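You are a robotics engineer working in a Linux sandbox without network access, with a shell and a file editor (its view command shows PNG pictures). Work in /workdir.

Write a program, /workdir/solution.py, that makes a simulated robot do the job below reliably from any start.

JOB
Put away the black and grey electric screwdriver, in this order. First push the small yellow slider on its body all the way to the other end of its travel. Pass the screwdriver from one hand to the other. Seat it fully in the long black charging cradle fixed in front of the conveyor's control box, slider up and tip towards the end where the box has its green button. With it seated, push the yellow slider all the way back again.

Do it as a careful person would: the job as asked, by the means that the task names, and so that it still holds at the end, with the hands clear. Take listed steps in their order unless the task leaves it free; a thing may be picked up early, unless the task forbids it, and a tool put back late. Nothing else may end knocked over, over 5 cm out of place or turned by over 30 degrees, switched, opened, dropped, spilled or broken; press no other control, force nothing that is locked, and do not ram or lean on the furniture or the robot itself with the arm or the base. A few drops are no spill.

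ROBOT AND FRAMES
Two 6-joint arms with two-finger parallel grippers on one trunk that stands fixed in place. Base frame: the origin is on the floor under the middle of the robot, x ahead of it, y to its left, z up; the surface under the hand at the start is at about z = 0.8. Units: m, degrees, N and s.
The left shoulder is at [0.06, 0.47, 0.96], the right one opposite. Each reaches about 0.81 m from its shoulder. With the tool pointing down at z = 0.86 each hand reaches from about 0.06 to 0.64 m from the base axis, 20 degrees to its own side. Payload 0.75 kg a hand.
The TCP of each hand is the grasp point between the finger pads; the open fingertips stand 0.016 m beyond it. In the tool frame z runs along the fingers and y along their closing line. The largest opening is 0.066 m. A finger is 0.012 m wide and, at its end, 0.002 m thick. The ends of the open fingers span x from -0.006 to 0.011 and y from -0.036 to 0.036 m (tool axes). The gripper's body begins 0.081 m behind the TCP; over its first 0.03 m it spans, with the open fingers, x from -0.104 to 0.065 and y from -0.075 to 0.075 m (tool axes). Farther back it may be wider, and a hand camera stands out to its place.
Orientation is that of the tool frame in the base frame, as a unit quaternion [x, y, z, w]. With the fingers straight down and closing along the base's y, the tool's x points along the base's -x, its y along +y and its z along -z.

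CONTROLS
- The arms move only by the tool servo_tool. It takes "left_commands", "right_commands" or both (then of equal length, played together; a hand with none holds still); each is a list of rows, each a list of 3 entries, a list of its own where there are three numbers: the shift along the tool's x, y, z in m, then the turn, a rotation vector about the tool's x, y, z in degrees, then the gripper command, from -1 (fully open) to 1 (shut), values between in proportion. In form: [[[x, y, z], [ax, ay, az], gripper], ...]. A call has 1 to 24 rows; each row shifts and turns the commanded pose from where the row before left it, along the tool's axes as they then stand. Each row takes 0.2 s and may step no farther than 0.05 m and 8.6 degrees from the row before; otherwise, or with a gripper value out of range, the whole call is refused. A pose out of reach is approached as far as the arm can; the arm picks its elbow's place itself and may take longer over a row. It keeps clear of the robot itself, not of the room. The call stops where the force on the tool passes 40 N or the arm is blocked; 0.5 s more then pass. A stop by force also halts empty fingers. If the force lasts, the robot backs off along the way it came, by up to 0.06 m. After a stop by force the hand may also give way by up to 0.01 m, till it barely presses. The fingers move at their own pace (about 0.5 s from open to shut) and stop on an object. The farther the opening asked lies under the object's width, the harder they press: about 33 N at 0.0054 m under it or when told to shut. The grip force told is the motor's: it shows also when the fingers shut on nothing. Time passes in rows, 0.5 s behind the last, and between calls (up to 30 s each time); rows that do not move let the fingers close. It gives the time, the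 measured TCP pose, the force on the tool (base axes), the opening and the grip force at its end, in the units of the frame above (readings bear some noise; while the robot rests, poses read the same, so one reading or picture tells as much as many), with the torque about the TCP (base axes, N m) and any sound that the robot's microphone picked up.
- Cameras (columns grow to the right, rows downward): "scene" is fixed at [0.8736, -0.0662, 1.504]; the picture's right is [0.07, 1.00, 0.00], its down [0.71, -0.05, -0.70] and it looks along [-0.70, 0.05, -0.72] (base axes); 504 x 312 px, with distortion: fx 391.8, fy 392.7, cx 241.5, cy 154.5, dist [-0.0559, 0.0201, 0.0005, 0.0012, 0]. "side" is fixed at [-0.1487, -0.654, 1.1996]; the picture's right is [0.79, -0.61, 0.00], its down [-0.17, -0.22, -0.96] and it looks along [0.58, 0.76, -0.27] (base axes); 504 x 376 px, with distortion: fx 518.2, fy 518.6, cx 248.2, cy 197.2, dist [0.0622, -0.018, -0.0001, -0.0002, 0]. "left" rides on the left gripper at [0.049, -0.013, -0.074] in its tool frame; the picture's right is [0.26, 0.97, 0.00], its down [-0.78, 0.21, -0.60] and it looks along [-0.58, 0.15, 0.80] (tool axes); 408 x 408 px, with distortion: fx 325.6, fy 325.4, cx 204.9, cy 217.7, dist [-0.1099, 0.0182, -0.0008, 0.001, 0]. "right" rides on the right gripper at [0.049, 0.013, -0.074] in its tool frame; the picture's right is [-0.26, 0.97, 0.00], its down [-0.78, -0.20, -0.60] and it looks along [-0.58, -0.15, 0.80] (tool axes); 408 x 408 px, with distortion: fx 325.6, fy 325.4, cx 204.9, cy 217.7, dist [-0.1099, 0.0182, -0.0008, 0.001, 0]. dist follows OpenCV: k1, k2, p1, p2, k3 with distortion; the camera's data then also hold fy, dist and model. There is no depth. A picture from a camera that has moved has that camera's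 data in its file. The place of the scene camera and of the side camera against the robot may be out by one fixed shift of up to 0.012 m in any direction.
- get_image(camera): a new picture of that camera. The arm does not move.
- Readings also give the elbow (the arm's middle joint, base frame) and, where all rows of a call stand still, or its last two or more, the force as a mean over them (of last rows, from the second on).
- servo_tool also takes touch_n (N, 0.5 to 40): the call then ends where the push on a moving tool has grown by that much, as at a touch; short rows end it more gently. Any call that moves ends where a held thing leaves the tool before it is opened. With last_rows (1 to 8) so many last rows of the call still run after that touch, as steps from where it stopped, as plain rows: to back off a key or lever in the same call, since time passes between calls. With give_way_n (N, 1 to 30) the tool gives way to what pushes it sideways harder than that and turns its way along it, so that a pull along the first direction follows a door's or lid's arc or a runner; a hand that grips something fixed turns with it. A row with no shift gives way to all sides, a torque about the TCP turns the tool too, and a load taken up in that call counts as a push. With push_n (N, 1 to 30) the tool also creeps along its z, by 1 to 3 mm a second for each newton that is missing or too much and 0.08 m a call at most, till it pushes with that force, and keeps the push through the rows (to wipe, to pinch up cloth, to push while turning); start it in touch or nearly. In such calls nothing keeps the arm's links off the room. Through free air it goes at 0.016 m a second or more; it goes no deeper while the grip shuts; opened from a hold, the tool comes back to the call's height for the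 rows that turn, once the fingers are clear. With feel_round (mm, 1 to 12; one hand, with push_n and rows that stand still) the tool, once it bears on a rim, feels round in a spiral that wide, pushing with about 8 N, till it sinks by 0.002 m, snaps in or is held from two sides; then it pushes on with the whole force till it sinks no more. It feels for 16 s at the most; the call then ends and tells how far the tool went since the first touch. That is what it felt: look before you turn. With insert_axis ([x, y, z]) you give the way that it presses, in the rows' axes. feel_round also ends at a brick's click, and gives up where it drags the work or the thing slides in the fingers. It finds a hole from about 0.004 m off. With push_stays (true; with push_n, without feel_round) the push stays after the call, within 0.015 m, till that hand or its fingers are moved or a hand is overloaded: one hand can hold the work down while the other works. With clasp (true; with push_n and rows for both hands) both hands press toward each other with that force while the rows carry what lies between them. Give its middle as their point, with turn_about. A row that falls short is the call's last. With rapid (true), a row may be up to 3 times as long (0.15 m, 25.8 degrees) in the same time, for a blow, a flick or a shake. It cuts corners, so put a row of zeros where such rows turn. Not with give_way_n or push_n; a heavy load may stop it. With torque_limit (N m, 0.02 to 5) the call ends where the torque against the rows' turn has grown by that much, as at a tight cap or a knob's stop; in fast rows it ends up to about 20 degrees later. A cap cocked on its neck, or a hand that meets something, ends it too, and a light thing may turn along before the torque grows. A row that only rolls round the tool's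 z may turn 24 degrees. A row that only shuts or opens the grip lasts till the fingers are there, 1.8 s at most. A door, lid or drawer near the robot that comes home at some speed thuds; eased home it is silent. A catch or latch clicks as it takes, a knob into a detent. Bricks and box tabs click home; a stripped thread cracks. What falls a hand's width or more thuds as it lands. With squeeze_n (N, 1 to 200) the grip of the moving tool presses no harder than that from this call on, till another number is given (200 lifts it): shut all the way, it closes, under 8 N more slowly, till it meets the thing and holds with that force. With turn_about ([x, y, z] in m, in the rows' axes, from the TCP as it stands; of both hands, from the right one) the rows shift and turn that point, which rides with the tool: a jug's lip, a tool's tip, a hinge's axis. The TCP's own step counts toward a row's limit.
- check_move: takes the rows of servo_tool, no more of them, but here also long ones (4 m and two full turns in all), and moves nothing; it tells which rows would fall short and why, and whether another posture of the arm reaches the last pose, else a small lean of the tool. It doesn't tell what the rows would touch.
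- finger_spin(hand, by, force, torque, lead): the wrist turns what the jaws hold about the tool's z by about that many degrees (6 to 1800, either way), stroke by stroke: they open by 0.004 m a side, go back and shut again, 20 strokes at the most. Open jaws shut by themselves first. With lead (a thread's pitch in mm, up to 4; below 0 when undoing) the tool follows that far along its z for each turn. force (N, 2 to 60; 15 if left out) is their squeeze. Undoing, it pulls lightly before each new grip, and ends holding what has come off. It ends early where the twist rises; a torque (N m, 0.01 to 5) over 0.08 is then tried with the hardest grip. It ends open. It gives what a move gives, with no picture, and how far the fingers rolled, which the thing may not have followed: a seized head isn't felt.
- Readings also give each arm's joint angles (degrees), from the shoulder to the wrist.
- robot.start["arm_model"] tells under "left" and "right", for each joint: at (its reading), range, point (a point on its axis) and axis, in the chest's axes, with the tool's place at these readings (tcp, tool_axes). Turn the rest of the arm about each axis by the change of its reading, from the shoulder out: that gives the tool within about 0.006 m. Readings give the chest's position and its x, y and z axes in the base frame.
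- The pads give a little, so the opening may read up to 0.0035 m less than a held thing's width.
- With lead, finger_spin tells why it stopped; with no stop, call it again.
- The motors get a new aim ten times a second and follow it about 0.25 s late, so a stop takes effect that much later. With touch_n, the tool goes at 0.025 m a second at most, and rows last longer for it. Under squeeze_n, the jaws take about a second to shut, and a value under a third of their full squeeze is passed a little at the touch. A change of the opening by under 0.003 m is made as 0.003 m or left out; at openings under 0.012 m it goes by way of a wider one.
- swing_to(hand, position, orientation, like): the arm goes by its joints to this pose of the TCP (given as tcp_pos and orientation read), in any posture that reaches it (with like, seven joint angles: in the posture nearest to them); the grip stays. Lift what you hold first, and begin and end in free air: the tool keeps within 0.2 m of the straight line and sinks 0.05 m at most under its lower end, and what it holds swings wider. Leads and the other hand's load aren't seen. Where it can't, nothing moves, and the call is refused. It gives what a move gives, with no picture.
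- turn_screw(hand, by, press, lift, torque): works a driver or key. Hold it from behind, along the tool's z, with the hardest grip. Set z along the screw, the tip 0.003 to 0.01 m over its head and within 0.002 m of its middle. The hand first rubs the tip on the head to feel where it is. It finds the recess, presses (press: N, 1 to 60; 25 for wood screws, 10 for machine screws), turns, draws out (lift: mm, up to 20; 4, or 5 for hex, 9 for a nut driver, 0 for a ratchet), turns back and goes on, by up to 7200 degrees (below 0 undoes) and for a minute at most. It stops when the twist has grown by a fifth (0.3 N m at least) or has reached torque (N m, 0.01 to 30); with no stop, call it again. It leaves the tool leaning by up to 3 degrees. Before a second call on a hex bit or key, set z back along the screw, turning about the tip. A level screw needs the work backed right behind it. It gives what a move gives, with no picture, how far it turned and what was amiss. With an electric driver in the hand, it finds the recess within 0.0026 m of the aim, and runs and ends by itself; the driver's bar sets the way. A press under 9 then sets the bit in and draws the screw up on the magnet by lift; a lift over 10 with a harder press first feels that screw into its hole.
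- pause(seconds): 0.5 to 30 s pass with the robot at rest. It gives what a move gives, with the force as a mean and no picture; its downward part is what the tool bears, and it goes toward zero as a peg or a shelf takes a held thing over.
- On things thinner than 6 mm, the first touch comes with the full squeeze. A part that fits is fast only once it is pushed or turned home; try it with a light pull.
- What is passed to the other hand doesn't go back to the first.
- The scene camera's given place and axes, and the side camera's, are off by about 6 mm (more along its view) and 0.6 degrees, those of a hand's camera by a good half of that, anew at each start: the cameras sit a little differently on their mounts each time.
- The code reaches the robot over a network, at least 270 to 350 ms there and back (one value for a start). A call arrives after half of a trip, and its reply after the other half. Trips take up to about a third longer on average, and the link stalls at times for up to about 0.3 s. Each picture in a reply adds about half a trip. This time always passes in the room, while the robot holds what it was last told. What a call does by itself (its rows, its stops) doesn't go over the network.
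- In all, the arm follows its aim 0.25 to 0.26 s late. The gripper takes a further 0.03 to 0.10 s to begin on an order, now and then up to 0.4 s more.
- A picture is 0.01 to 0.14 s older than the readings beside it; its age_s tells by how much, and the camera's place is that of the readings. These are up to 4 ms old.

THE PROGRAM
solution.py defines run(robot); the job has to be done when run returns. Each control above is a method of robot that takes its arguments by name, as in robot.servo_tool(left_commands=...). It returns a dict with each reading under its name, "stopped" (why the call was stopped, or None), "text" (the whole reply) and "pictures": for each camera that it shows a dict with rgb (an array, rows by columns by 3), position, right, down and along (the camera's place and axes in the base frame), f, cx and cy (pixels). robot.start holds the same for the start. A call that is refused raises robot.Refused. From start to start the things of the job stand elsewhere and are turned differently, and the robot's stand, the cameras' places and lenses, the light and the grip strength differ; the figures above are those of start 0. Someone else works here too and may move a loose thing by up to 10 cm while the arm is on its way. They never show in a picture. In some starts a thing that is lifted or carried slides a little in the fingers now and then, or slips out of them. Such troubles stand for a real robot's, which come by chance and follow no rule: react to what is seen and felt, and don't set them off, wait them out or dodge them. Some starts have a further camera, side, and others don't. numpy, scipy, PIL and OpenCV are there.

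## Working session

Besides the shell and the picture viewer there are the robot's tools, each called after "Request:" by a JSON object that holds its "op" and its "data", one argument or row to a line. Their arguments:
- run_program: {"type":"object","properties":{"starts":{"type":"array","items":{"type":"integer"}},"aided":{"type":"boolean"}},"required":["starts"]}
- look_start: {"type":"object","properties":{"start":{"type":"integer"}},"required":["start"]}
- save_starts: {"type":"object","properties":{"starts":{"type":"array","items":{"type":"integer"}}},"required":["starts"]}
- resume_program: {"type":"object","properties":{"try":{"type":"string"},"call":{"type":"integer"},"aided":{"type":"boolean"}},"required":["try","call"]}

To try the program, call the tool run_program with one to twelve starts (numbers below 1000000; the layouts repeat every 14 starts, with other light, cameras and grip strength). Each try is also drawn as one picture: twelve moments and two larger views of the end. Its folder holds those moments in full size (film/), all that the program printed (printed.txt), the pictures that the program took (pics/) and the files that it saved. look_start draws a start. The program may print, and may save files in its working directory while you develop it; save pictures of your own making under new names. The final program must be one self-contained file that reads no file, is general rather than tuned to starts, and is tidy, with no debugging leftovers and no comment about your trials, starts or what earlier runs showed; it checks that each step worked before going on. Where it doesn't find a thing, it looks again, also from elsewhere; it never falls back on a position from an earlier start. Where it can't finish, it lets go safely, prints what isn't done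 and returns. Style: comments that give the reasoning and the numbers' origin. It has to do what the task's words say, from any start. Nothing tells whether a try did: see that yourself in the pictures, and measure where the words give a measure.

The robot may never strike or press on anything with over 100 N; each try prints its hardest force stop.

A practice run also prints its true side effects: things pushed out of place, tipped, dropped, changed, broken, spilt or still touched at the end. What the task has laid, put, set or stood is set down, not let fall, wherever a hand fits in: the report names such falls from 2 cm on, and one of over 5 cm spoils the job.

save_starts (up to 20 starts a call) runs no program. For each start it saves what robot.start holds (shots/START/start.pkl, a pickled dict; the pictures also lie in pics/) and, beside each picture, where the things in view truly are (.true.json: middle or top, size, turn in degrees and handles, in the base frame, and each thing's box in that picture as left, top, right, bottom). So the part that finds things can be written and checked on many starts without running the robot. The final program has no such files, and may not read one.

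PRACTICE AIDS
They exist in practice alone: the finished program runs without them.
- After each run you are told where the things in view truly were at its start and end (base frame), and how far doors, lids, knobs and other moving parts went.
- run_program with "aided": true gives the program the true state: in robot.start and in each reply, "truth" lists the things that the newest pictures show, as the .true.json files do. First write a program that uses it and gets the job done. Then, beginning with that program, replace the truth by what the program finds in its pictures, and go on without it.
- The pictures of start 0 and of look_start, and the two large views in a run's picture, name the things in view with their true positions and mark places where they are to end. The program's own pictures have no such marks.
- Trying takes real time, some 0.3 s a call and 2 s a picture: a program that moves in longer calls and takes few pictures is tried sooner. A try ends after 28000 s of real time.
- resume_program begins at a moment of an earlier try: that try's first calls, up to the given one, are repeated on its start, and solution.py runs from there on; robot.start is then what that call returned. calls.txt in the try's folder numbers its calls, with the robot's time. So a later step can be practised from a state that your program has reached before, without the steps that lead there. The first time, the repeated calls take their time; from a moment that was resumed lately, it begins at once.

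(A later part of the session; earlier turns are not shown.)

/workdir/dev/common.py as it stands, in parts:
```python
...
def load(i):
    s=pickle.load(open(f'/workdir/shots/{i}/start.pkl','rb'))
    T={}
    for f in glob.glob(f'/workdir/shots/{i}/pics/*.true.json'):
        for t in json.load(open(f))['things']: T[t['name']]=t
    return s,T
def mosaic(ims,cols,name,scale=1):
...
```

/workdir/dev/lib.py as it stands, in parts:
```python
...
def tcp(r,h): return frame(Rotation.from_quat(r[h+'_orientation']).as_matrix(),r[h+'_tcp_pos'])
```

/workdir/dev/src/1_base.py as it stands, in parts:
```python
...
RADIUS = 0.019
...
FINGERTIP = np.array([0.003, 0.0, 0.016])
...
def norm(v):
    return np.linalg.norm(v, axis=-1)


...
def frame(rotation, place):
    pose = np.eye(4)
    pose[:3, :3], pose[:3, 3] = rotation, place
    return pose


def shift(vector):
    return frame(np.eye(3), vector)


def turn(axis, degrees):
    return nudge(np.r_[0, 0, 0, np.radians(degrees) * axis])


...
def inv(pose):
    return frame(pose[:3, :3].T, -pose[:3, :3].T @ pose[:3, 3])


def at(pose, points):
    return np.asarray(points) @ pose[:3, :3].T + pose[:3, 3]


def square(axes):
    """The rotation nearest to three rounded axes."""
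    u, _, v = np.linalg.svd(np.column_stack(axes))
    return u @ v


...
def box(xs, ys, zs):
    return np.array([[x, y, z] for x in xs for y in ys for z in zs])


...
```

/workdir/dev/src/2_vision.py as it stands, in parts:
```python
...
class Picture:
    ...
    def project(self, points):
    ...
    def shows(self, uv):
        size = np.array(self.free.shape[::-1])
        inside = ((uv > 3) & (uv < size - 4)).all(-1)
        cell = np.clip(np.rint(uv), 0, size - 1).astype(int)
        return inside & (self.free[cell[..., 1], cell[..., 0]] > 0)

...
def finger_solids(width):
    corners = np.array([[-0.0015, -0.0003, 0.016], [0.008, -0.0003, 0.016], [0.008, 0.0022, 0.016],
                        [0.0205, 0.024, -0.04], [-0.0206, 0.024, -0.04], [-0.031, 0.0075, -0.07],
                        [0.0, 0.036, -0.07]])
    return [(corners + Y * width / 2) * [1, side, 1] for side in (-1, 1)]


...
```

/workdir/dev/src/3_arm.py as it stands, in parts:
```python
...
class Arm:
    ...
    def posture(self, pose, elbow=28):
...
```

```bash
cd /workdir/dev; cat src/3_arm.py; cat devlog.py; cat exp1.py; cat exp3.py; cat lib.py
```

```text
# ---------------------------------------------------------------- the arms

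JOINTS = [0, 1, 3, 4, 5, 6]
FRICTION = np.array([0.12, 1.0, 0.45, 0.12, 0.2, 0.15])


class Arm:
    def __init__(self, robot, name):
        self.robot, self.name = robot, name
        start = robot.start
        model = start["arm_model"][name]
        chest = frame(square(start["chest axes"]), start["chest position"])
        self.zero = np.array(model["at"])[JOINTS]
        self.limits = np.array(model["range"])[JOINTS].T
        self.points = at(chest, model["point"])[JOINTS]
        self.axes = unit(np.array(model["axis"])[JOINTS] @ chest[:3, :3].T)
        self.tool_at_zero = chest @ frame(square(model["tool_axes"]), model["tcp"])
        self.side = np.sign(self.points[0, 1])
        self.friction = FRICTION.copy()
        self.lead = np.zeros(6)
        self.tilt = np.eye(3)
        self.grip = -1.0
        self.read(start)
        picture = Picture(start["pictures"][name])
        self.gain = picture.gain
        self.mount = inv(self.pose) @ picture.pose
        self.mount_support = 0.0

    def read(self, reply):
        self.reply = reply
        self.told = frame(Rotation.from_quat(reply[self.name + "_orientation"]).as_matrix(), reply[self.name + "_tcp_pos"])
        self.joints = self.solve(self.told, np.array(reply[self.name + "_joint angles"])[JOINTS])
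        self.width = reply[self.name + "_width"]

    @property
    def pose(self):
        return frame(self.tilt @ self.told[:3, :3], self.told[:3, 3])

    def as_told(self, pose):
        return frame(self.tilt.T @ pose[:3, :3], pose[:3, 3])

    def forward(self, joints):
        rotation, place = np.eye(3), np.zeros(3)
        axes, points = [], []
        for axis, point, angle in zip(self.axes, self.points, np.radians(joints - self.zero)):
            axes.append(rotation @ axis)
            points.append(rotation @ point + place)
            rotation = rotation @ cv2.Rodrigues(axis * angle)[0]
            place = points[-1] - rotation @ point
        tool = frame(rotation, place) @ self.tool_at_zero
        return tool, np.hstack([np.cross(axes, tool[:3, 3] - np.array(points)), axes]).T

    def solve(self, goal, joints):
        for _ in range(30):
            tool, slope = self.forward(joints)
            miss = np.r_[goal[:3, 3] - tool[:3, 3], cv2.Rodrigues(goal[:3, :3] @ tool[:3, :3].T)[0].ravel()]
            if norm(miss) < 2e-5:
                break
            step = np.linalg.solve(slope.T @ slope + 1e-4 * np.eye(6), slope.T @ miss)
            joints = joints + np.degrees(step) / max(1, 2 * np.abs(step).max())
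        return joints

    def posture(self, pose, elbow=28):
        goal = self.as_told(pose)
        wrist = at(goal, -0.2 * Z) - self.points[0]
        seed = np.array([90 + self.side * heading(wrist) * -1 * -1, 20, 75, 0, 75, 0.0])
        seed[0] = -self.side * heading(wrist)
        seed[5] = heading(self.forward(seed)[0][:3, :3].T @ goal[:3, 0]) * -self.side
        joints = wrap(self.solve(goal, seed))
        reached = norm(six_of(inv(goal) @ self.forward(joints)[0])) < 1e-3
        within = (joints > self.limits[0] + 6).all() and (joints < self.limits[1] - 6).all()
        return joints if reached and within and joints[2] > elbow else None

    def plan(self, pose, speed):
        goal = self.as_told(pose)
        end = self.posture(pose, 20)
        if end is None:
            raise Trouble(f"the {self.name} arm does not reach {np.round(pose[:3, 3], 3)}")
        angle = np.degrees(norm(six_of(inv(self.told) @ goal)[3:]))
        angle = max(angle, abs(end[5] - self.joints[5]))
        count = int(np.ceil(1.3 * max(norm(goal[:3, 3] - self.told[:3, 3]) / (0.2 * speed), angle / min(6.5, 60 * speed), 1.5)))
        pace = np.minimum(np.minimum(np.arange(count), np.arange(count)[::-1]) + 0.5, 0.23 * count)
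        path = [self.joints]
        for part in np.cumsum(pace) / pace.sum():
            joints = self.joints + part * (end - self.joints)
            between = frame(self.forward(joints)[0][:3, :3], self.told[:3, 3] + part * (goal - self.told)[:3, 3])
            straight = self.solve(between, joints)
            path.append(straight if straight[2] > 18 else joints)

    def play(self, path, rest=1, **options):
        lead = self.lead.copy()
        last = self.forward(path[0] + lead)[0]
        rows, mark = [], path[0].copy()
        for index, joints in enumerate(path[1:], 1):
            ahead = path[min(index + 3, len(path) - 1)] - mark
            moving = np.abs(ahead) > 0.06
            lead = np.where(moving, np.sign(ahead) * self.friction, lead)
            mark = np.where(moving, joints, mark)
            tool = self.forward(joints + lead)[0]
            step = six_of(inv(last) @ tool)
            rows.append([step[:3].tolist(), np.degrees(step[3:]).tolist(), self.grip])
            last = tool
        rows += [[[0, 0, 0], [0, 0, 0], self.grip]] * rest
        for first in range(0, len(rows), 24):
            self.read(self.robot.servo_tool(**{self.name + "_commands": rows[first:first + 24]}, **options))
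            if self.reply["stopped"]:
                self.lead = np.zeros(6)
                return False
        short = path[-1] - self.joints
        went = (self.joints - path[0]) * np.sign(lead)
        trace("play", self.name, len(rows), "flip", (lead - self.lead), "dq", path[-1] - path[0], "short", short, "mm", 1000 * (self.forward(path[-1])[0] - self.told)[:3, 3])
        self.lead = np.where(np.abs(went) > 0.08, lead, np.clip(lead + short, -self.friction, self.friction))
        return True

    def move(self, pose, speed=0.15, within=None):
        if not self.play(self.plan(pose, speed)):
            return False
        for _ in range(5 if within else 0):
            if norm((pose - self.pose)[:3, 3]) < within:
                break
            if not self.play(self.plan(pose, 0.03)):
                return False
        return True

    def set_fingers(self, width, **options):
        self.grip = float(1 - 2 * width / OPEN)
        self.read(self.robot.servo_tool(**{self.name + "_commands": [[[0, 0, 0], [0, 0, 0], self.grip]] * 2}, **options))

    def look(self):
        picture = Picture(self.robot.get_image(camera=self.name)["pictures"][self.name], self.gain)
        if self.mount_support < 0.97 and self.width > OPEN - 0.001:
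            fit = fit_mount(picture, self.mount, OPEN)
            if fit.support > max(self.mount_support, 0.5):
                self.mount, self.mount_support = inv(fit.pose), fit.support
        picture.pose = self.pose @ self.mount
        picture.free = 1 - picture.cover([at(inv(self.mount), solid) for solid in finger_solids(self.width)], 4)
        return picture

    def level_by(self, seen):
        up = (self.pose @ self.mount @ seen)[:3, 2]
        self.tilt = cv2.Rodrigues(np.cross(up, Z))[0] @ self.tilt
        return self.pose @ self.mount @ seen


# ---- development only
import pickle as _pickle
_LOG = []
def trace(*a):
    with np.printoptions(precision=2, suppress=True, linewidth=250):
        _LOG.append(("trace", " ".join(str(round(float(x), 4)) if isinstance(x, (float, np.floating)) else str(x) for x in a)))
class _Spy:
    def __init__(s, r): s._r = r; s.start = r.start; s.Refused = r.Refused
    def __getattr__(s, n):
        def f(**k):
            r = getattr(s._r, n)(**k); _LOG.append((n, k, r))
            if r.get("stopped"): trace("STOPPED", r["stopped"])
            for l in r["text"].split("\n"):
                if "sound" in l or "heard" in l: trace("SOUND", l)
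            return r
        return f
def truth(r, tag=""):
    T = {t["name"]: t for t in r.get("truth", [])}
    if "electric screwdriver" in T:
        d = T["electric screwdriver"]; s = T.get("screwdriver direction slider", {})
        trace("TRUTH", tag, d["centre"], "yaw", d["yaw"], "tilt", d["tilt"], "slider", s.get("now"), s.get("centre"))
_run = run
def run(robot):
    try: _run(_Spy(robot))
    finally:
        _pickle.dump((robot.start, _LOG), open("log.pkl", "wb"))
        n = 0; out = []
        for e in _LOG:
            if e[0] == "trace": out.append("%d %s" % (n, e[1]))
            else: n += 1
        open("trace.txt", "w").write("\n".join(out) + "\n")

def hold(u,facing,lean=0,roll=0,height=0,tip=False):
    R=turn(X,roll)@turn(Z,0 if facing>0 else 180)@frame(np.diag([-1.,1,-1]),[0,0,0])@turn(Y,-lean)
    return shift([u,0,height])@R@shift(-FINGERTIP if tip else -FINGERTIP*X)
def see(arm,guess,level=True):
    pic=arm.look();fit=fit_driver(pic,inv(pic.pose)@guess)
    D=arm.level_by(fit.pose) if level and fit.slider else pic.pose@fit.pose
    trace('see',arm.name,fit.support,fit.count,fit.likeness,'slider',fit.slider,D[:3,3]*1000,heading(D[:,0]),'pitch',np.degrees(D[2,0]),'roll',np.degrees(D[2,1]),'tilt',np.degrees(cv2.Rodrigues(arm.tilt)[0].ravel()),'tip',1000*at(inv(D)@arm.pose,FINGERTIP))
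    truth(arm.reply)
    return D
def run(robot):
    L=Arm(robot,'left');R=Arm(robot,'right');L.look();R.look()
    R.move(frame(np.diag([-1.,1,-1]),[0.33,-0.3,1.0]))
    D=spot_driver(Picture(robot.start['pictures']['scene']))[1]
    L.move(D@hold(0.05,-1,0,0,0.1));D=see(L,spot_driver(L.look())[1])
    L.move(D@hold(0.052,-1,0,0,0.035,True),within=0.001);D=see(L,D)
    L.set_fingers(0)
    L.move(D@hold(0.052,-1,0,0,0.0205,True),0.03,within=0.0007);see(L,D,False)
    for u in np.arange(0.048,0.030,-0.002):
        L.move(D@hold(u,-1,0,0,0.0205,True),0.02)
        trace('u',u,1000*at(inv(D)@L.pose,FINGERTIP),L.reply['left_wrist_force']);truth(L.reply)
    see(L,D,False)
    L.move(D@hold(0.04,-1,0,0,0.045,True),0.05);L.set_fingers(OPEN);D=see(L,D)
    L.move(D@hold(0.04,-1,30,0,0.05),within=0.002);D=see(L,D)
    L.move(D@hold(0.04,-1,30,0,0.003),0.05,within=0.0015);see(L,D,False)
    L.set_fingers(0);trace(L.width,L.reply['left_grip_force']);see(L,D,False)
    G=inv(L.pose)@D
    L.move(shift(0.03*Z)@L.pose,0.04);see(L,L.pose@G,False)
    L.read(robot.pause(seconds=5));see(L,L.pose@G,False)
    H=shift([0.36,0,0.86])@turn(Z,90)
    L.move(H@inv(G),0.08,within=0.002);D=see(L,L.pose@G,False)
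    R.move(D@hold(-0.07,1,30,-20,0.0)@shift(-0.08*Z),within=0.003);D=see(R,D,False)
    robot.get_image(camera='scene')
    R.move(D@hold(-0.06,1,30,-20,0.0),0.05,within=0.002);D=see(R,D,False)
    for u in(-0.05,-0.04,-0.03):
        trace(robot.check_move(right_commands=[[six_of(inv(R.pose)@D@hold(u,1,30,-20))[:3].tolist(),[0,0,0],-1]])['text'])
    R.move(D@hold(-0.05,1,30,-20,0.0),0.05,within=0.002);D=see(R,D,False)
    robot.get_image(camera='scene');robot.get_image(camera='side')
    R.set_fingers(0);trace(R.width,R.reply['right_grip_force']);see(R,D,False);L.look()
    L.set_fingers(OPEN);L.move(L.pose@shift(-0.08*Z),0.08);D=see(R,D,False)
    R.read(robot.pause(seconds=5));see(R,D,False)
    R.move(shift(-0.04*Z)@R.pose,0.03);R.set_fingers(OPEN);R.move(shift(0.06*Z)@R.pose,0.05)

def hold(u,facing,lean=0,roll=0,height=0,tip=False):
    R=turn(X,roll)@turn(Z,0 if facing>0 else 180)@frame(np.diag([-1.,1,-1]),[0,0,0])@turn(Y,-lean)
    return shift([u,0,height])@R@shift(-FINGERTIP if tip else -FINGERTIP*X)
def see(arm,guess,level=True):
    pic=arm.look();fit=fit_driver(pic,inv(pic.pose)@guess)
    D=arm.level_by(fit.pose) if level and fit.slider else pic.pose@fit.pose
    trace('see',arm.name,fit.support,fit.count,fit.likeness,'slider',fit.slider,D[:3,3]*1000,heading(D[:,0]),'pitch',np.degrees(D[2,0]),'roll',np.degrees(D[2,1]),'tilt',np.degrees(cv2.Rodrigues(arm.tilt)[0].ravel()),'tip',1000*at(inv(D)@arm.pose,FINGERTIP))
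    truth(arm.reply)
    return D

def run(robot):
    L=Arm(robot,'left');R=Arm(robot,'right')
    H=shift([0.36,0,0.90])@turn(Z,90)
    L.set_fingers(0.04);R.set_fingers(0.04)
    def rows(a,poses):
        out=[];last=a.forward(a.joints+a.lead)[0]
        for p in poses:
            s=six_of(inv(last)@p);out.append([s[:3].tolist(),np.degrees(s[3:]).tolist(),a.grip]);last=p
        return out
    for fl,fr in((-1,1),(1,1),(1,-1),(-1,-1)):
        L.move(H@hold(0.15,fl,0,0,0.03));R.move(H@hold(-0.15,fr,0,0,0.03))
        for ll,lr in((20,20),(30,30),(35,15),(35,25),(40,20)):
            for rl,rr in((0,0),(0,-20),(20,-20)):
                U=np.arange(0.06,0.004,-0.0025)
                t=robot.check_move(left_commands=rows(L,[H@hold(u,fl,-fl*ll,rl,0.006) for u in U]),right_commands=rows(R,[H@hold(-u,fr,fr*lr,rr,0.006) for u in U]))['text']
                trace('PROBE',fl,fr,ll,lr,rl,rr,t.replace('\n',' // '))
    L.move(H@hold(0.15,-1,0,0,0.03));R.move(H@hold(-0.15,1,0,0,0.03))
    L.move(H@hold(0.06,-1,30,0,0.006));R.move(H@hold(-0.06,1,30,0,0.006))
    robot.get_image(camera='scene');robot.get_image(camera='side');R.look()
import glob,pickle,json
from common import mosaic,load,scatter
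for _f in sorted(glob.glob('/workdir/dev/src/[0-9]*.py')): exec(compile(open(_f).read(),_f,'exec'))
np.set_printoptions(precision=2,suppress=True,linewidth=170)
def drawfit(pic,fit,txt=''):
    im=np.ascontiguousarray(pic.data['rgb']).copy()
    im[cv2.morphologyEx(pic.free,cv2.MORPH_GRADIENT,np.ones((2,2)))>0]=(0,200,255)
    if fit is not None and hasattr(fit,'found'):
        for e,x in zip(fit.found,fit.miss): cv2.circle(im,tuple(np.round(e).astype(int)),1,(0,255,0) if abs(x)<1 else (255,0,0),-1)
    cv2.putText(im,txt,(3,im.shape[0]-6),0,.5,(255,0,255),2);return im
def tcp(r,h): return frame(Rotation.from_quat(r[h+'_orientation']).as_matrix(),r[h+'_tcp_pos'])
```

```bash
cd /workdir; ls runs/006_start0 runs/006_start0/pics runs/006_start0/film; cat dev/common.py; cat shots/0/pics/*scene*.true.json | head -120
```

```text
runs/006_start0:
calls.txt
film
film.png
log.pkl
pics
printed.txt
solution.py
trace.txt

runs/006_start0/film:
00_0s.png
01_8s.png
02_18s.png
03_23s.png
04_29s.png
05_40s.png
06_46s.png
07_60s.png
08_66s.png
09_72s.png
10_80s.png
11_82s.png

runs/006_start0/pics:
000_left.json
000_left.png
000_right.json
000_right.png
000_scene.json
000_scene.png
000_side.json
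000_side.png
092_scene.json
092_scene.png
093_side.json
093_side.png
094_right.json
094_right.png
import pickle,json,glob,numpy as np,cv2
def load(i):
    s=pickle.load(open(f'/workdir/shots/{i}/start.pkl','rb'))
    T={}
    for f in glob.glob(f'/workdir/shots/{i}/pics/*.true.json'):
        for t in json.load(open(f))['things']: T[t['name']]=t
    return s,T
def mosaic(ims,cols,name,scale=1):
    h=max(i.shape[0] for i in ims);w=max(i.shape[1] for i in ims)
    rows=(len(ims)+cols-1)//cols
    M=np.zeros((rows*h,cols*w,3),np.uint8)
    for k,i in enumerate(ims):
        if i.ndim==2: i=np.dstack([i]*3)
        M[k//cols*h:k//cols*h+i.shape[0],k%cols*w:k%cols*w+i.shape[1]]=i
    if scale!=1: M=cv2.resize(M,None,fx=scale,fy=scale,interpolation=cv2.INTER_CUBIC if scale>1 else cv2.INTER_AREA)
    cv2.imwrite('/workdir/view/'+name,M[...,::-1])
from scipy.spatial.transform import Rotation as Rot
from scipy.optimize import least_squares
np.set_printoptions(precision=4,suppress=True,linewidth=160)
def camR(p):
    R=np.column_stack([p['right'],p['down'],p['along']]);u,_,v=np.linalg.svd(R);return u@v
def projc(p,X):
    X=np.atleast_2d(X);x=X[:,0]/X[:,2];y=X[:,1]/X[:,2];k1,k2,p1,p2,k3=p['dist'];r2=x*x+y*y
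    g=1+k1*r2+k2*r2**2+k3*r2**3
    return np.column_stack([p['f']*(x*g+2*p1*x*y+p2*(r2+2*x*x))+p['cx'],p['fy']*(y*g+p1*(r2+2*y*y)+2*p2*x*y)+p['cy']])
def proj(p,X,R=None,t=None):
    R=camR(p) if R is None else R;t=p['position'] if t is None else t
    return projc(p,(np.atleast_2d(X)-t)@R)
def rayc(p,uv):
    K=np.array([[p['f'],0,p['cx']],[0,p['fy'],p['cy']],[0,0,1]])
    n=cv2.undistortPointsIter(np.array(uv,float).reshape(-1,1,2),K,np.array(p['dist']),None,None,(3,30,1e-9)).reshape(-1,2)
    return np.column_stack([n,np.ones(len(n))])
def scatter(sets,W=300,H=240,title=''):
    im=np.full((H,W,3),255,np.uint8);X=np.concatenate([s[0] for s in sets]);Y=np.concatenate([s[1] for s in sets])
    x0,x1,y0,y1=X.min(),X.max(),Y.min(),Y.max();f=lambda x,y:(int(10+(x-x0)/(x1-x0+1e-9)*(W-20)),int(H-10-(y-y0)/(y1-y0+1e-9)*(H-30)))
    cv2.line(im,f(x0,0),f(x1,0),(180,)*3);cv2.line(im,f(0,y0),f(0,y1),(180,)*3)
    C=[(255,0,0),(255,140,0),(0,150,0),(0,200,200),(0,0,255),(160,0,200),(0,0,0),(120,120,0)]
    for k,s in enumerate(sets):
        for x,y in zip(*s): cv2.circle(im,f(x,y),2,C[k%8],-1)
    cv2.putText(im,f'{title} x[{x0:.2f},{x1:.2f}] y[{y0:.2f},{y1:.2f}]',(2,12),0,.4,(0,0,0));return im
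{"time_s": 0.0, "things": [{"name": "screwdriver direction slider", "centre": [0.316, 0.063, 0.841], "handles": [[0.316, 0.063, 0.842]], "moves": "slides", "axis": [0.99, 0.17, 0.0], "now": 0.0, "shut_open": [0.0, 0.009], "box": [277, 177, 283, 182]}, {"name": "electric screwdriver", "centre": [0.353, 0.069, 0.819], "size": [0.184, 0.038, 0.038], "yaw": 10.0, "tilt": 0, "foot_top_z": [0.8, 0.838], "box": [267, 166, 306, 238]}, {"name": "charging cradle", "top": [0.517, -0.15, 0.812], "size": [0.204, 0.041], "yaw": -90.0}, {"name": "screwdriver chuck", "centre": [0.255, 0.052, 0.819], "moves": "slides", "axis": [0.99, 0.17, 0.0], "now": -0.0, "shut_open": [0.0, 0.003], "box": [267, 161, 273, 167]}, {"name": "screwdriver bit", "centre": [0.23, 0.048, 0.819], "moves": "turns", "axis": [-0.99, -0.17, 0.0], "pivot": [0.228, 0.048, 0.819], "now": -0.0, "shut_open": [0.0, 360.0], "box": [265, 151, 271, 161]}, {"name": "green start button", "centre": [0.588, -0.148, 0.866], "handles": [[0.588, -0.148, 0.87]], "moves": "slides", "axis": [0.0, 0.0, -1.0], "now": -0.0, "shut_open": [0.0, 0.004], "box": [170, 293, 184, 308]}, {"name": "red stop button", "centre": [0.588, -0.195, 0.866], "handles": [[0.588, -0.195, 0.87]], "moves": "slides", "axis": [0.0, 0.0, -1.0], "now": -0.0, "shut_open": [0.0, 0.004], "box": [142, 295, 156, 310]}, {"name": "belt direction switch", "centre": [0.588, -0.247, 0.87], "handles": [[0.588, -0.247, 0.875]], "moves": "turns", "axis": [0.0, 0.0, -1.0], "pivot": [0.588, -0.247, 0.862], "now": 45.0, "shut_open": [-45.0, 45.0], "box": [107, 293, 126, 313]}, {"name": "belt speed dial", "centre": [0.588, -0.302, 0.87], "handles": [[0.588, -0.302, 0.872]], "moves": "turns", "axis": [0.0, 0.0, -1.0], "pivot": [0.588, -0.302, 0.862], "now": 0.0, "shut_open": [-135.0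, 135.0], "box": [73, 295, 93, 315]}, {"name": "steel screw dish", "centre": [0.605, 0.136, 0.809], "size": [0.09, 0.088, 0.017], "yaw": -90.0, "tilt": 0, "foot_top_z": [0.8, 0.817], "box": [317, 286, 369, 321]}, {"name": "main switch", "centre": [0.642, -0.29, 0.87], "handles": [[0.642, -0.29, 0.875]], "moves": "turns", "axis": [0.0, 0.0, -1.0], "pivot": [0.642, -0.29, 0.862], "now": 90.0, "shut_open": [0.0, 90.0]}, {"name": "emergency stop button", "centre": [0.615, -0.363, 0.884], "handles": [[0.615, -0.363, 0.889]], "moves": "slides", "axis": [0.0, 0.0, -1.0], "now": 0.0, "shut_open": [0.0, 0.006], "box": [24, 305, 51, 319]}]}
```

View /workdir/start0/pics/000_scene.png

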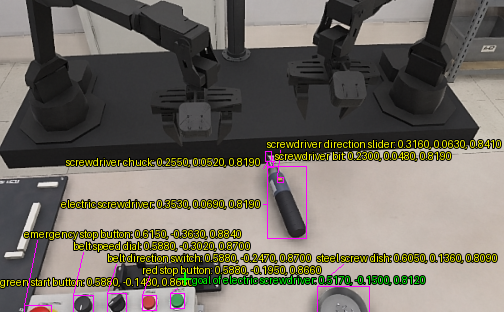

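View /workdir/start0/pics/000_side.png

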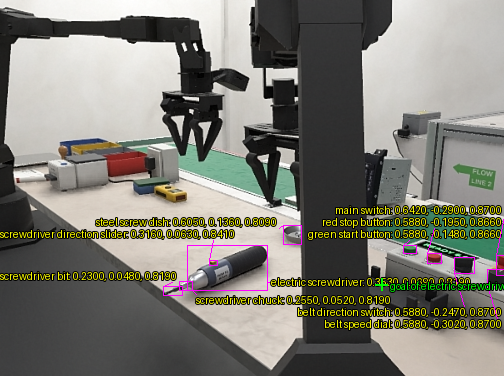

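```bash
cd /workdir/dev; python -c "
from lib import *
ims=[cv2.imread(f'/workdir/runs/006_start0/pics/{n}.png')[...,::-1] for n in ['092_scene','093_side']]
mosaic(ims,2,'a.png',1.8)
"
```

```text
(no output)
```

View /workdir/view/a.png

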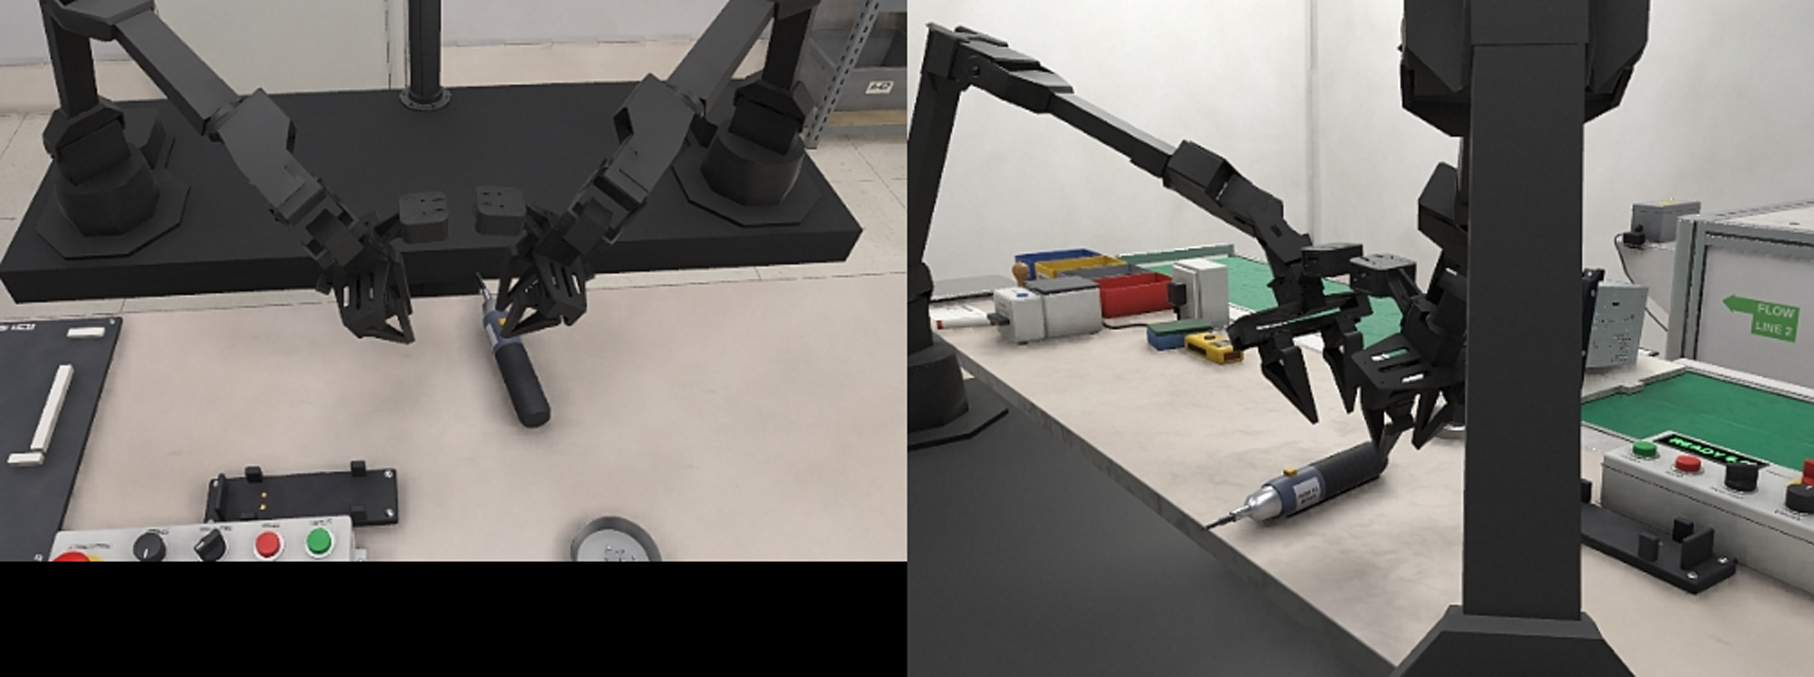

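```bash
cd /workdir/dev; cat > hand.py <<'EOF'
from lib import *
def hand_solids(name,width):
    s=-1 if name=='left' else 1
    d405=at(shift([-0.0825,0,-0.1])@turn(Y,25),box([-.021,.021],[-.021,.021],[-.023,0.0]))
    mount=np.vstack([box([-.03],[-.018,.018],[-.135,-.105]),box([-.07],[-.018,.018],[-.14,-.125])])
    rails=np.vstack([box([-.04,.028],[-.04,.04],[-.081,-.1]),box([-.03,.005],[-.075,.075],[-.081,-.1])])
    motor=box([-.035,.025],[-.03,.03],[-.1,-.2])
    C=frame(square([[.26*-s,.97,0],[-.78,-.21*s,-.6],[-.58,-.15*s,.8]]),[.049,.013*s,-.074])
    cam=at(C,box([-.008,.008],[-.008,.008],[-.016,0]))
    return finger_solids(width)+[d405,mount,rails,motor,cam]
def overlay(data,reply,scale=3):
    pic=Picture(data);im=cv2.resize(np.clip(255*(data['rgb']/255.)**0.55,0,255).astype(np.uint8),None,fx=scale,fy=scale,interpolation=cv2.INTER_CUBIC);out=[]
    raw=im.copy()
    for h in('left','right'):
        for k,s in enumerate(hand_solids(h,reply[h+'_width'])):
            uv=(pic.project(at(inv(pic.pose)@tcp(reply,h),s))+.5)*scale
            cv2.polylines(im,[cv2.convexHull(uv.astype(np.int32))],True,[(0,255,0),(0,255,0),(255,0,0),(255,200,0),(0,255,255),(255,0,255),(255,255,0)][k],1)
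    for h in('left','right'):
        p=at(inv(pic.pose)@tcp(reply,h),[-.02,0,-.08]);c=pic.project(p)*scale;r=int(.13*pic.focal[0]/p[2]*scale)
        if pic.shows(c/scale): out.append(cv2.resize(cv2.getRectSubPix(im,(2*r,2*r),tuple(map(float,c))),(400,400),interpolation=cv2.INTER_AREA))
    return out
if __name__=='__main__':
    ims=[]
    for i in range(8):
        s,T=load(i)
        if 'side' in s['pictures']: ims+=overlay(s['pictures']['side'],s)
    st,log=pickle.load(open('../runs/006_start0/log.pkl','rb'))
    rep=[e[2] for e in log if e[0]=='servo_tool'][-1]
    ims=ims[:8]
    for e in log:
        if e[0]=='get_image' and e[1]['camera']!='right': ims+=overlay(e[2]['pictures'][e[1]['camera']],rep)
    mosaic(ims,4,'a.png')
EOF
python hand.py
```

```text
(no output)
```

View /workdir/view/a.png

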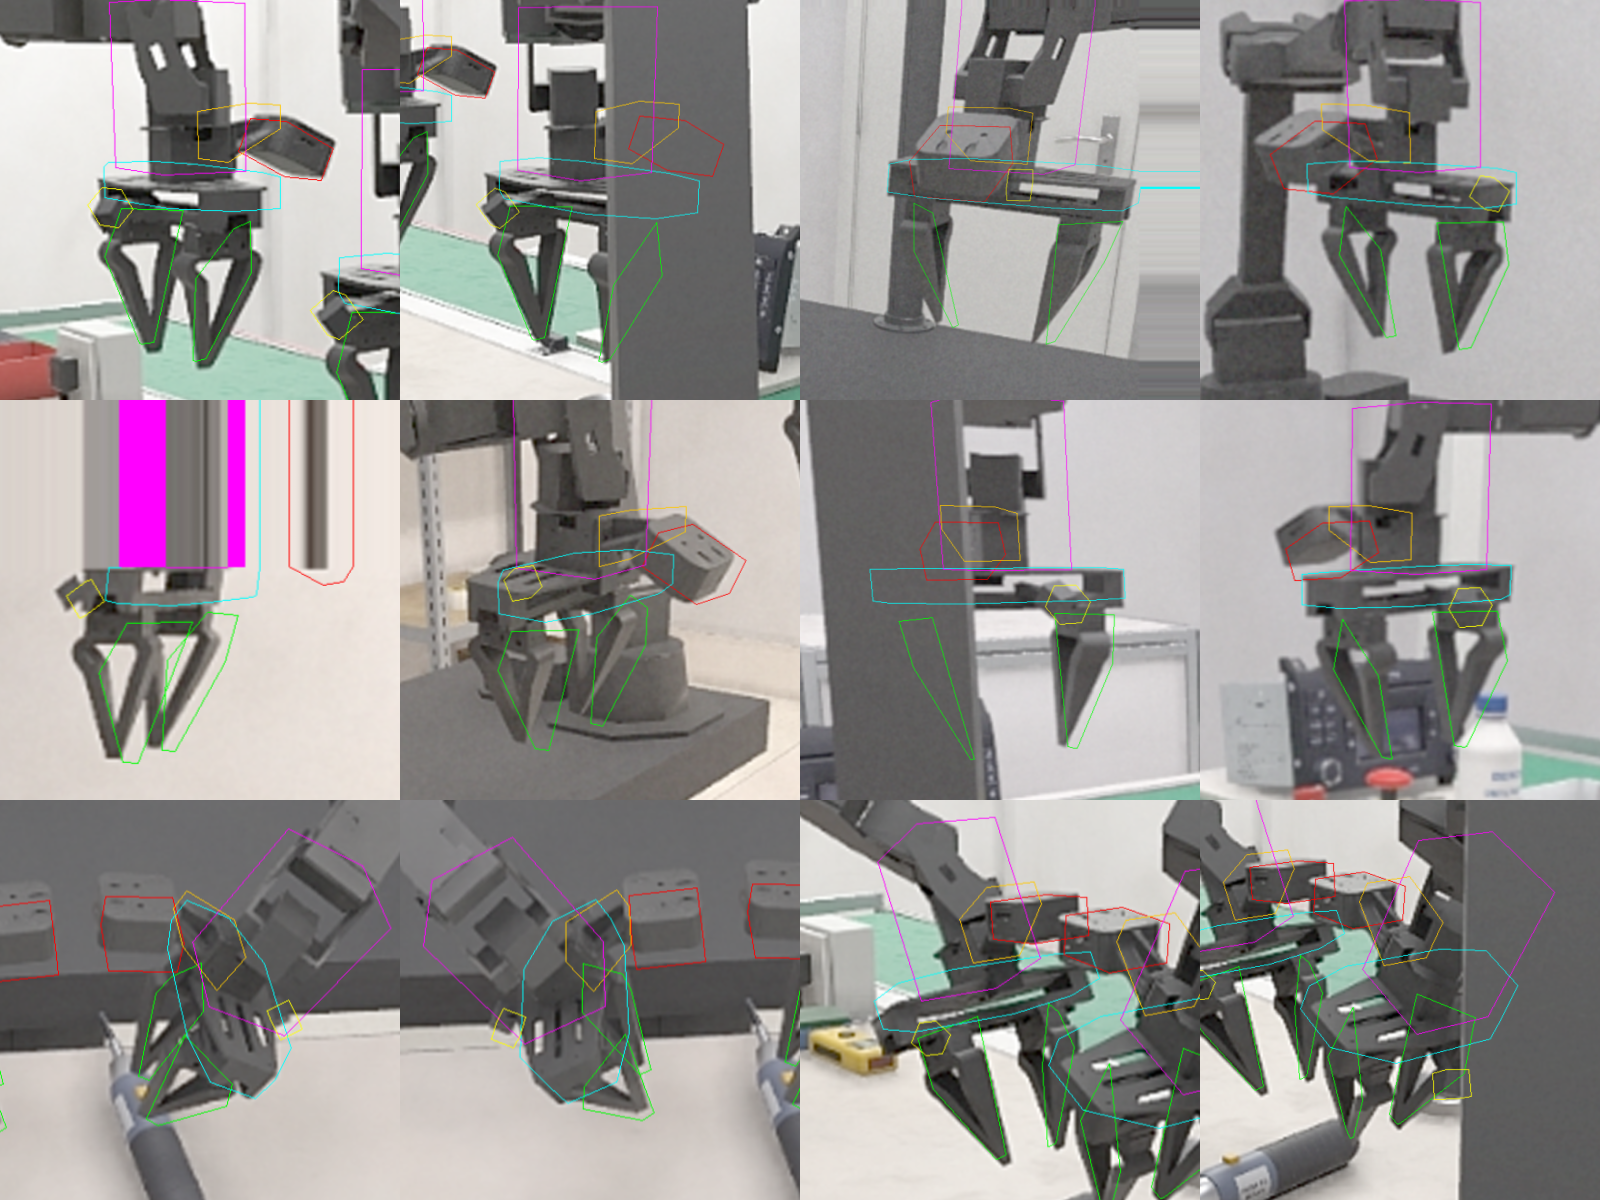

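```bash
cd /workdir/dev; cat > clear.py <<'EOF'
from hand import *
from scipy.optimize import nnls
def hold(u,facing,lean=0,roll=0,height=0,tip=False):
    R=turn(X,roll)@shift(height*Z)@turn(Z,0 if facing>0 else 180)@frame(np.diag([-1.,1,-1]),[0,0,0])@turn(Y,-lean)
    return shift([u,0,0])@R@shift(-FINGERTIP if tip else -FINGERTIP*X)
def dist(A,B):
    M=np.vstack([np.hstack([A.T,-B.T]),np.r_[np.ones(len(A)),np.zeros(len(B))]*10,np.r_[np.zeros(len(A)),np.ones(len(B))]*10])
    return nnls(M,np.array([0,0,0,10,10.]))[1]
names='f f d405 mount rails motor cam'.split()
def clear(L,R,wl=.06,wr=.06):
    return min((dist(at(L,a),at(R,b)),names[i],names[j]) for i,a in enumerate(hand_solids('left',wl)) for j,b in enumerate(hand_solids('right',wr)))
if __name__=='__main__':
  for fl in(-1,1):
   for lr in (20,25,30):
    for ll in (15,20,25,30):
        s=f'fl {fl} leanR {lr} leanL {ll}: '
        for rr,rl in((0,0),(-10,0),(-20,0),(-15,15),(-20,20)):
            c=clear(hold(.02,fl,-fl*ll,rl,.005),hold(-.022,1,lr,rr,.005))
            s+=f'| {rl-rr}: {1000*c[0]:3.0f} {c[1][:3]}-{c[2][:3]} '
        print(s)
EOF
python clear.py
```

```text
fl -1 leanR 20 leanL 15: | 0:   0 d40-mot | 10:   0 d40-mot | 20:   0 d40-mot | 30:   0 d40-rai | 40:   0 d40-rai 
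fl -1 leanR 20 leanL 20: | 0:   0 d40-mot | 10:   0 d40-mot | 20:   0 d40-mot | 30:   0 d40-rai | 40:   0 d40-rai 
fl -1 leanR 20 leanL 25: | 0:   0 d40-d40 | 10:   0 d40-d40 | 20:   0 d40-mot | 30:   0 d40-rai | 40:   0 d40-rai 
fl -1 leanR 20 leanL 30: | 0:   0 d40-d40 | 10:   0 d40-d40 | 20:   0 mot-d40 | 30:   0 rai-d40 | 40:   0 rai-d40 
fl -1 leanR 25 leanL 15: | 0:   0 d40-mot | 10:   0 d40-mot | 20:   0 d40-mot | 30:   0 d40-rai | 40:   0 d40-rai 
fl -1 leanR 25 leanL 20: | 0:   0 d40-d40 | 10:   0 d40-d40 | 20:   0 d40-mot | 30:   0 d40-rai | 40:   0 d40-rai 
fl -1 leanR 25 leanL 25: | 0:   0 d40-d40 | 10:   0 d40-d40 | 20:   2 mot-d40 | 30:   0 d40-rai | 40:   0 d40-rai 
fl -1 leanR 25 leanL 30: | 0:   0 d40-d40 | 10:   0 d40-d40 | 20:   5 d40-d40 | 30:   6 rai-d40 | 40:   6 rai-d40 
fl -1 leanR 30 leanL 15: | 0:   0 d40-d40 | 10:   0 d40-d40 | 20:   0 d40-mot | 30:   0 d40-rai | 40:   0 d40-rai 
fl -1 leanR 30 leanL 20: | 0:   0 d40-d40 | 10:   0 d40-d40 | 20:   0 d40-mot | 30:   0 d40-rai | 40:   0 d40-rai 
fl -1 leanR 30 leanL 25: | 0:   0 d40-d40 | 10:   0 d40-d40 | 20:   5 d40-d40 | 30:   6 d40-rai | 40:   6 d40-rai 
fl -1 leanR 30 leanL 30: | 0:   0 d40-d40 | 10:   0 d40-d40 | 20:   5 d40-d40 | 30:  18 rai-d40 | 40:  18 rai-d40 
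fl 1 leanR 20 leanL 15: | 0:   0 cam-rai | 10:   0 cam-rai | 20:   0 cam-f | 30:   1 rai-d40 | 40:   0 rai-d40 
fl 1 leanR 20 leanL 20: | 0:   0 cam-rai | 10:   0 cam-rai | 20:   0 mot-d40 | 30:   6 rai-d40 | 40:   6 rai-d40 
fl 1 leanR 20 leanL 25: | 0:   7 mot-d40 | 10:   5 mot-d40 | 20:   5 mot-d40 | 30:  11 rai-d40 | 40:  12 rai-d40 
fl 1 leanR 20 leanL 30: | 0:  16 cam-rai | 10:  15 mot-d40 | 20:  15 rai-d40 | 30:  16 rai-d40 | 40:  19 rai-d40 
fl 1 leanR 25 leanL 15: | 0:   0 cam-rai | 10:   0 cam-rai | 20:   0 mot-d40 | 30:   7 cam-f | 40:  10 rai-d40 
fl 1 leanR 25 leanL 20: | 0:   7 cam-rai | 10:   7 cam-rai | 20:   7 cam-rai | 30:  14 cam-f | 40:  17 rai-d40 
fl 1 leanR 25 leanL 25: | 0:  16 cam-rai | 10:  15 cam-rai | 20:  15 cam-rai | 30:  20 rai-d40 | 40:  22 f-f 
fl 1 leanR 25 leanL 30: | 0:  19 f-f | 10:  19 f-f | 20:  20 f-f | 30:  21 f-f | 40:  21 f-f 
fl 1 leanR 30 leanL 15: | 0:   6 cam-rai | 10:   5 cam-rai | 20:   8 cam-rai | 30:  11 cam-f | 40:  13 cam-f 
fl 1 leanR 30 leanL 20: | 0:  15 cam-rai | 10:  14 cam-rai | 20:  14 cam-rai | 30:  19 cam-f | 40:  20 cam-f 
fl 1 leanR 30 leanL 25: | 0:  19 f-f | 10:  19 f-f | 20:  20 f-f | 30:  21 f-f | 40:  23 f-f 
fl 1 leanR 30 leanL 30: | 0:  18 f-f | 10:  18 f-f | 20:  20 f-f | 30:  21 f-f | 40:  22 f-f 
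```

```bash
cd /workdir/dev
cat > t3.py <<'EOF'
from clear import *
class Rb: pass
for i in range(14):
    s,T=load(i);rb=Rb();rb.start=s;L=Arm(rb,'left');R=Arm(rb,'right')
    d=T['electric screwdriver'];D=shift(d['centre'])@turn(Z,d['yaw']+180)
    c=T.get('charging cradle')
    print(i,d['centre'][:2],d['yaw'],'dist',round(norm((D[:3,3]-L.points[0])[:2]),3),'sh',L.points[0],'push',L.posture(D@hold(.05,-1,0,0,.036),20),'grasp',L.posture(D@hold(.017,-1,27,0,.005),20))
    if c:
        C=shift(c['top'])@turn(Z,90)@shift(RADIUS*Z)
        print('      cradle',c['top'],R.posture(C@hold(-.025,-1,-27,0,.005),20),R.posture(C@hold(-.025,-1,-27,-10,.005),20),'push',R.posture(C@hold(.02,-1,-27,-15,.036),20))
print(L.limits)
EOF
python t3.py
```

```text
0 [0.353, 0.069] 10.0 dist 0.497 sh [0.06 0.47 0.91] push [58.92 31.48 84.2   0.05 64.34 68.86] grasp [ 65.67  33.57  91.81 -33.56  52.59  95.93]
      cradle [0.517, -0.15, 0.812] [23.8  39.12 79.27 30.86 54.21 97.03] [25.35 34.56 88.47 31.94 40.68 91.33] push [31.53 32.05 87.16 26.37 36.98 99.95]
1 [0.423, 0.151] -65.0 dist 0.483 sh [0.06 0.47 0.91] push [ 38.86  25.2   95.12  -0.02  59.73 -26.16] grasp [ 35.1   23.37 110.66  31.55  25.58 -56.15]
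      cradle [0.517, -0.1, 0.812] [ 28.82  43.28  71.34  29.01  55.23 104.11] [30.59 38.49 81.04 28.19 41.46 99.9 ] push [ 36.41  36.97  78.17  21.38  38.94 109.1 ]
2 [0.362, 0.305] -73.0 dist 0.344 sh [0.06 0.47 0.91] push [ 22.62   5.31 126.08  -0.05  48.64 -50.38] grasp [  13.4     8.71  135.74   49.69   30.84 -102.02]
      cradle [0.517, -0.1, 0.812] [ 28.84  43.25  71.37  29.01  55.22 104.12] [30.61 38.47 81.07 28.19 41.44 99.91] push [ 36.43  36.96  78.19  21.37  38.94 109.12]
3 [0.354, 0.117] -39.0 dist 0.459 sh [0.06 0.47 0.91] push [ 51.52  20.88 102.36   0.01  56.8   12.46] grasp [ 53.53  19.04 118.39 -22.12  17.58  34.14]
      cradle [0.517, -0.1, 0.812] [ 28.82  43.21  71.49  29.04  55.17 104.06] [30.58 38.44 81.18 28.23 41.4  99.85] push [ 36.41  36.92  78.31  21.41  38.88 109.06]
4 [0.356, -0.068] 0.0 dist 0.614 sh [0.06 0.47 0.91] push [65.16 62.1  26.59  0.04 91.33 65.13] grasp [ 70.45  55.57  49.36 -27.45  67.91  79.3 ]
      cradle [0.517, -0.15, 0.812] [23.8  39.14 79.25 30.86 54.21 97.02] [25.35 34.58 88.46 31.95 40.67 91.31] push [31.52 32.07 87.16 26.38 36.98 99.93]
5 [0.317, -0.114] -72.0 dist 0.638 sh [0.06 0.47 0.91] push [65.78 60.95 28.86 -0.   90.24 -6.25] grasp [65.11 46.51 67.07  4.87 39.74 -9.93]
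      cradle [0.567, -0.15, 0.812] [21.7  48.34 61.65 28.45 62.46 99.95] [23.   42.53 73.4  28.89 47.84 93.95] push [ 28.64  39.92  72.79  24.55  43.98 100.65]
6 [0.359, -0.042] -106.0 dist 0.593 sh [0.06 0.47 0.91] push [ 56.25  49.46  51.09  -0.03  79.48 -49.79] grasp [ 51.43  44.95  70.04  27.93  52.07 -69.51]
      cradle [0.567, -0.05, 0.812] [ 30.74  61.62  35.56  24.57  70.01 114.8 ] [ 32.38  52.83  53.42  22.21  52.81 109.67] push [ 37.48  52.85  48.16  16.25  52.03 116.84]
7 [0.289, -0.063] -97.0 dist 0.58 sh [0.06 0.47 0.91] push [ 64.22  43.88  61.65  -0.02  74.51 -32.8 ] grasp [ 60.57  38.77  81.97  24.91  39.73 -53.03]
      cradle [0.517, -0.15, 0.812] [23.83 39.19 79.15 30.84 54.24 97.09] [25.38 34.62 88.37 31.9  40.7  91.4 ] push [ 31.55  32.11  87.06  26.33  37.01 100.02]
8 [0.352, -0.055] -69.0 dist 0.601 sh [0.06 0.47 0.91] push [60.25 47.42 54.95 -0.01 77.68 -8.8 ] grasp [ 59.23  39.57  80.38   7.97  33.69 -15.42]
      cradle [0.517, -0.15, 0.812] [23.79 39.08 79.28 30.84 54.23 97.05] [25.34 34.51 88.48 31.91 40.7  91.37] push [31.52 32.   87.17 26.34 37.01 99.99]
9 [0.324, -0.05] -55.0 dist 0.583 sh [0.06 0.47 0.91] push [63.78 43.11 63.04  0.01 73.89  8.74] grasp [64.84 36.63 86.   -8.65 31.04 16.18]
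      cradle [0.517, -0.15, 0.812] [23.82 39.13 79.22 30.84 54.25 97.07] [25.37 34.56 88.43 31.9  40.71 91.38] push [ 31.55  32.05  87.12  26.33  37.02 100.  ]
10 [0.339, -0.053] -82.0 dist 0.593 sh [0.06 0.47 0.91] push [ 60.22  46.08  57.52  -0.02  76.45 -21.8 ] grasp [ 57.73  39.35  80.85  18.31  36.34 -36.85]
      cradle [0.517, -0.1, 0.812] [ 28.84  43.31  71.31  29.01  55.22 104.11] [30.6  38.53 81.01 28.19 41.45 99.9 ] push [ 36.42  37.02  78.14  21.38  38.94 109.1 ]
11 [0.376, 0.331] 0.0 dist 0.345 sh [0.06 0.47 0.91] push [ 27.31   3.87 128.06   0.04  48.1   27.25] grasp [ 33.37   5.24 141.18 -54.49  17.83  83.53]
      cradle [0.567, -0.1, 0.812] [ 26.38  53.44  51.67  26.78  64.7  106.9 ] [ 27.88  46.86  65.02  25.74  49.38 101.72] push [ 33.26  45.33  62.57  20.38  46.75 108.88]
12 [0.368, 0.028] -102.0 dist 0.539 sh [0.06 0.47 0.91] push [ 51.26  37.05  74.24  -0.04  68.75 -50.77] grasp [ 45.82  35.64  87.91  31.97  45.35 -76.8 ]
      cradle [0.517, -0.05, 0.812] [ 33.42  48.78  60.77  26.67  57.72 111.45] [ 35.32  43.51  71.51  24.07  43.66 108.43] push [ 40.76  43.16  66.69  16.64  42.64 117.55]
13 [0.43, -0.021] -68.0 dist 0.615 sh [0.06 0.47 0.91] push [ 51.78  51.87  46.54  -0.01  81.64 -16.27] grasp [ 49.97  42.7   74.47  13.24  37.78 -26.76]
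      cradle [0.567, -0.15, 0.812] [21.68 48.31 61.72 28.47 62.43 99.93] [22.98 42.51 73.45 28.92 47.81 93.92] push [ 28.62  39.89  72.84  24.58  43.95 100.63]
[[-175. -104.    2. -175. -105. -175.]
 [ 175.   70.  178.  175.  126.  175.]]
```

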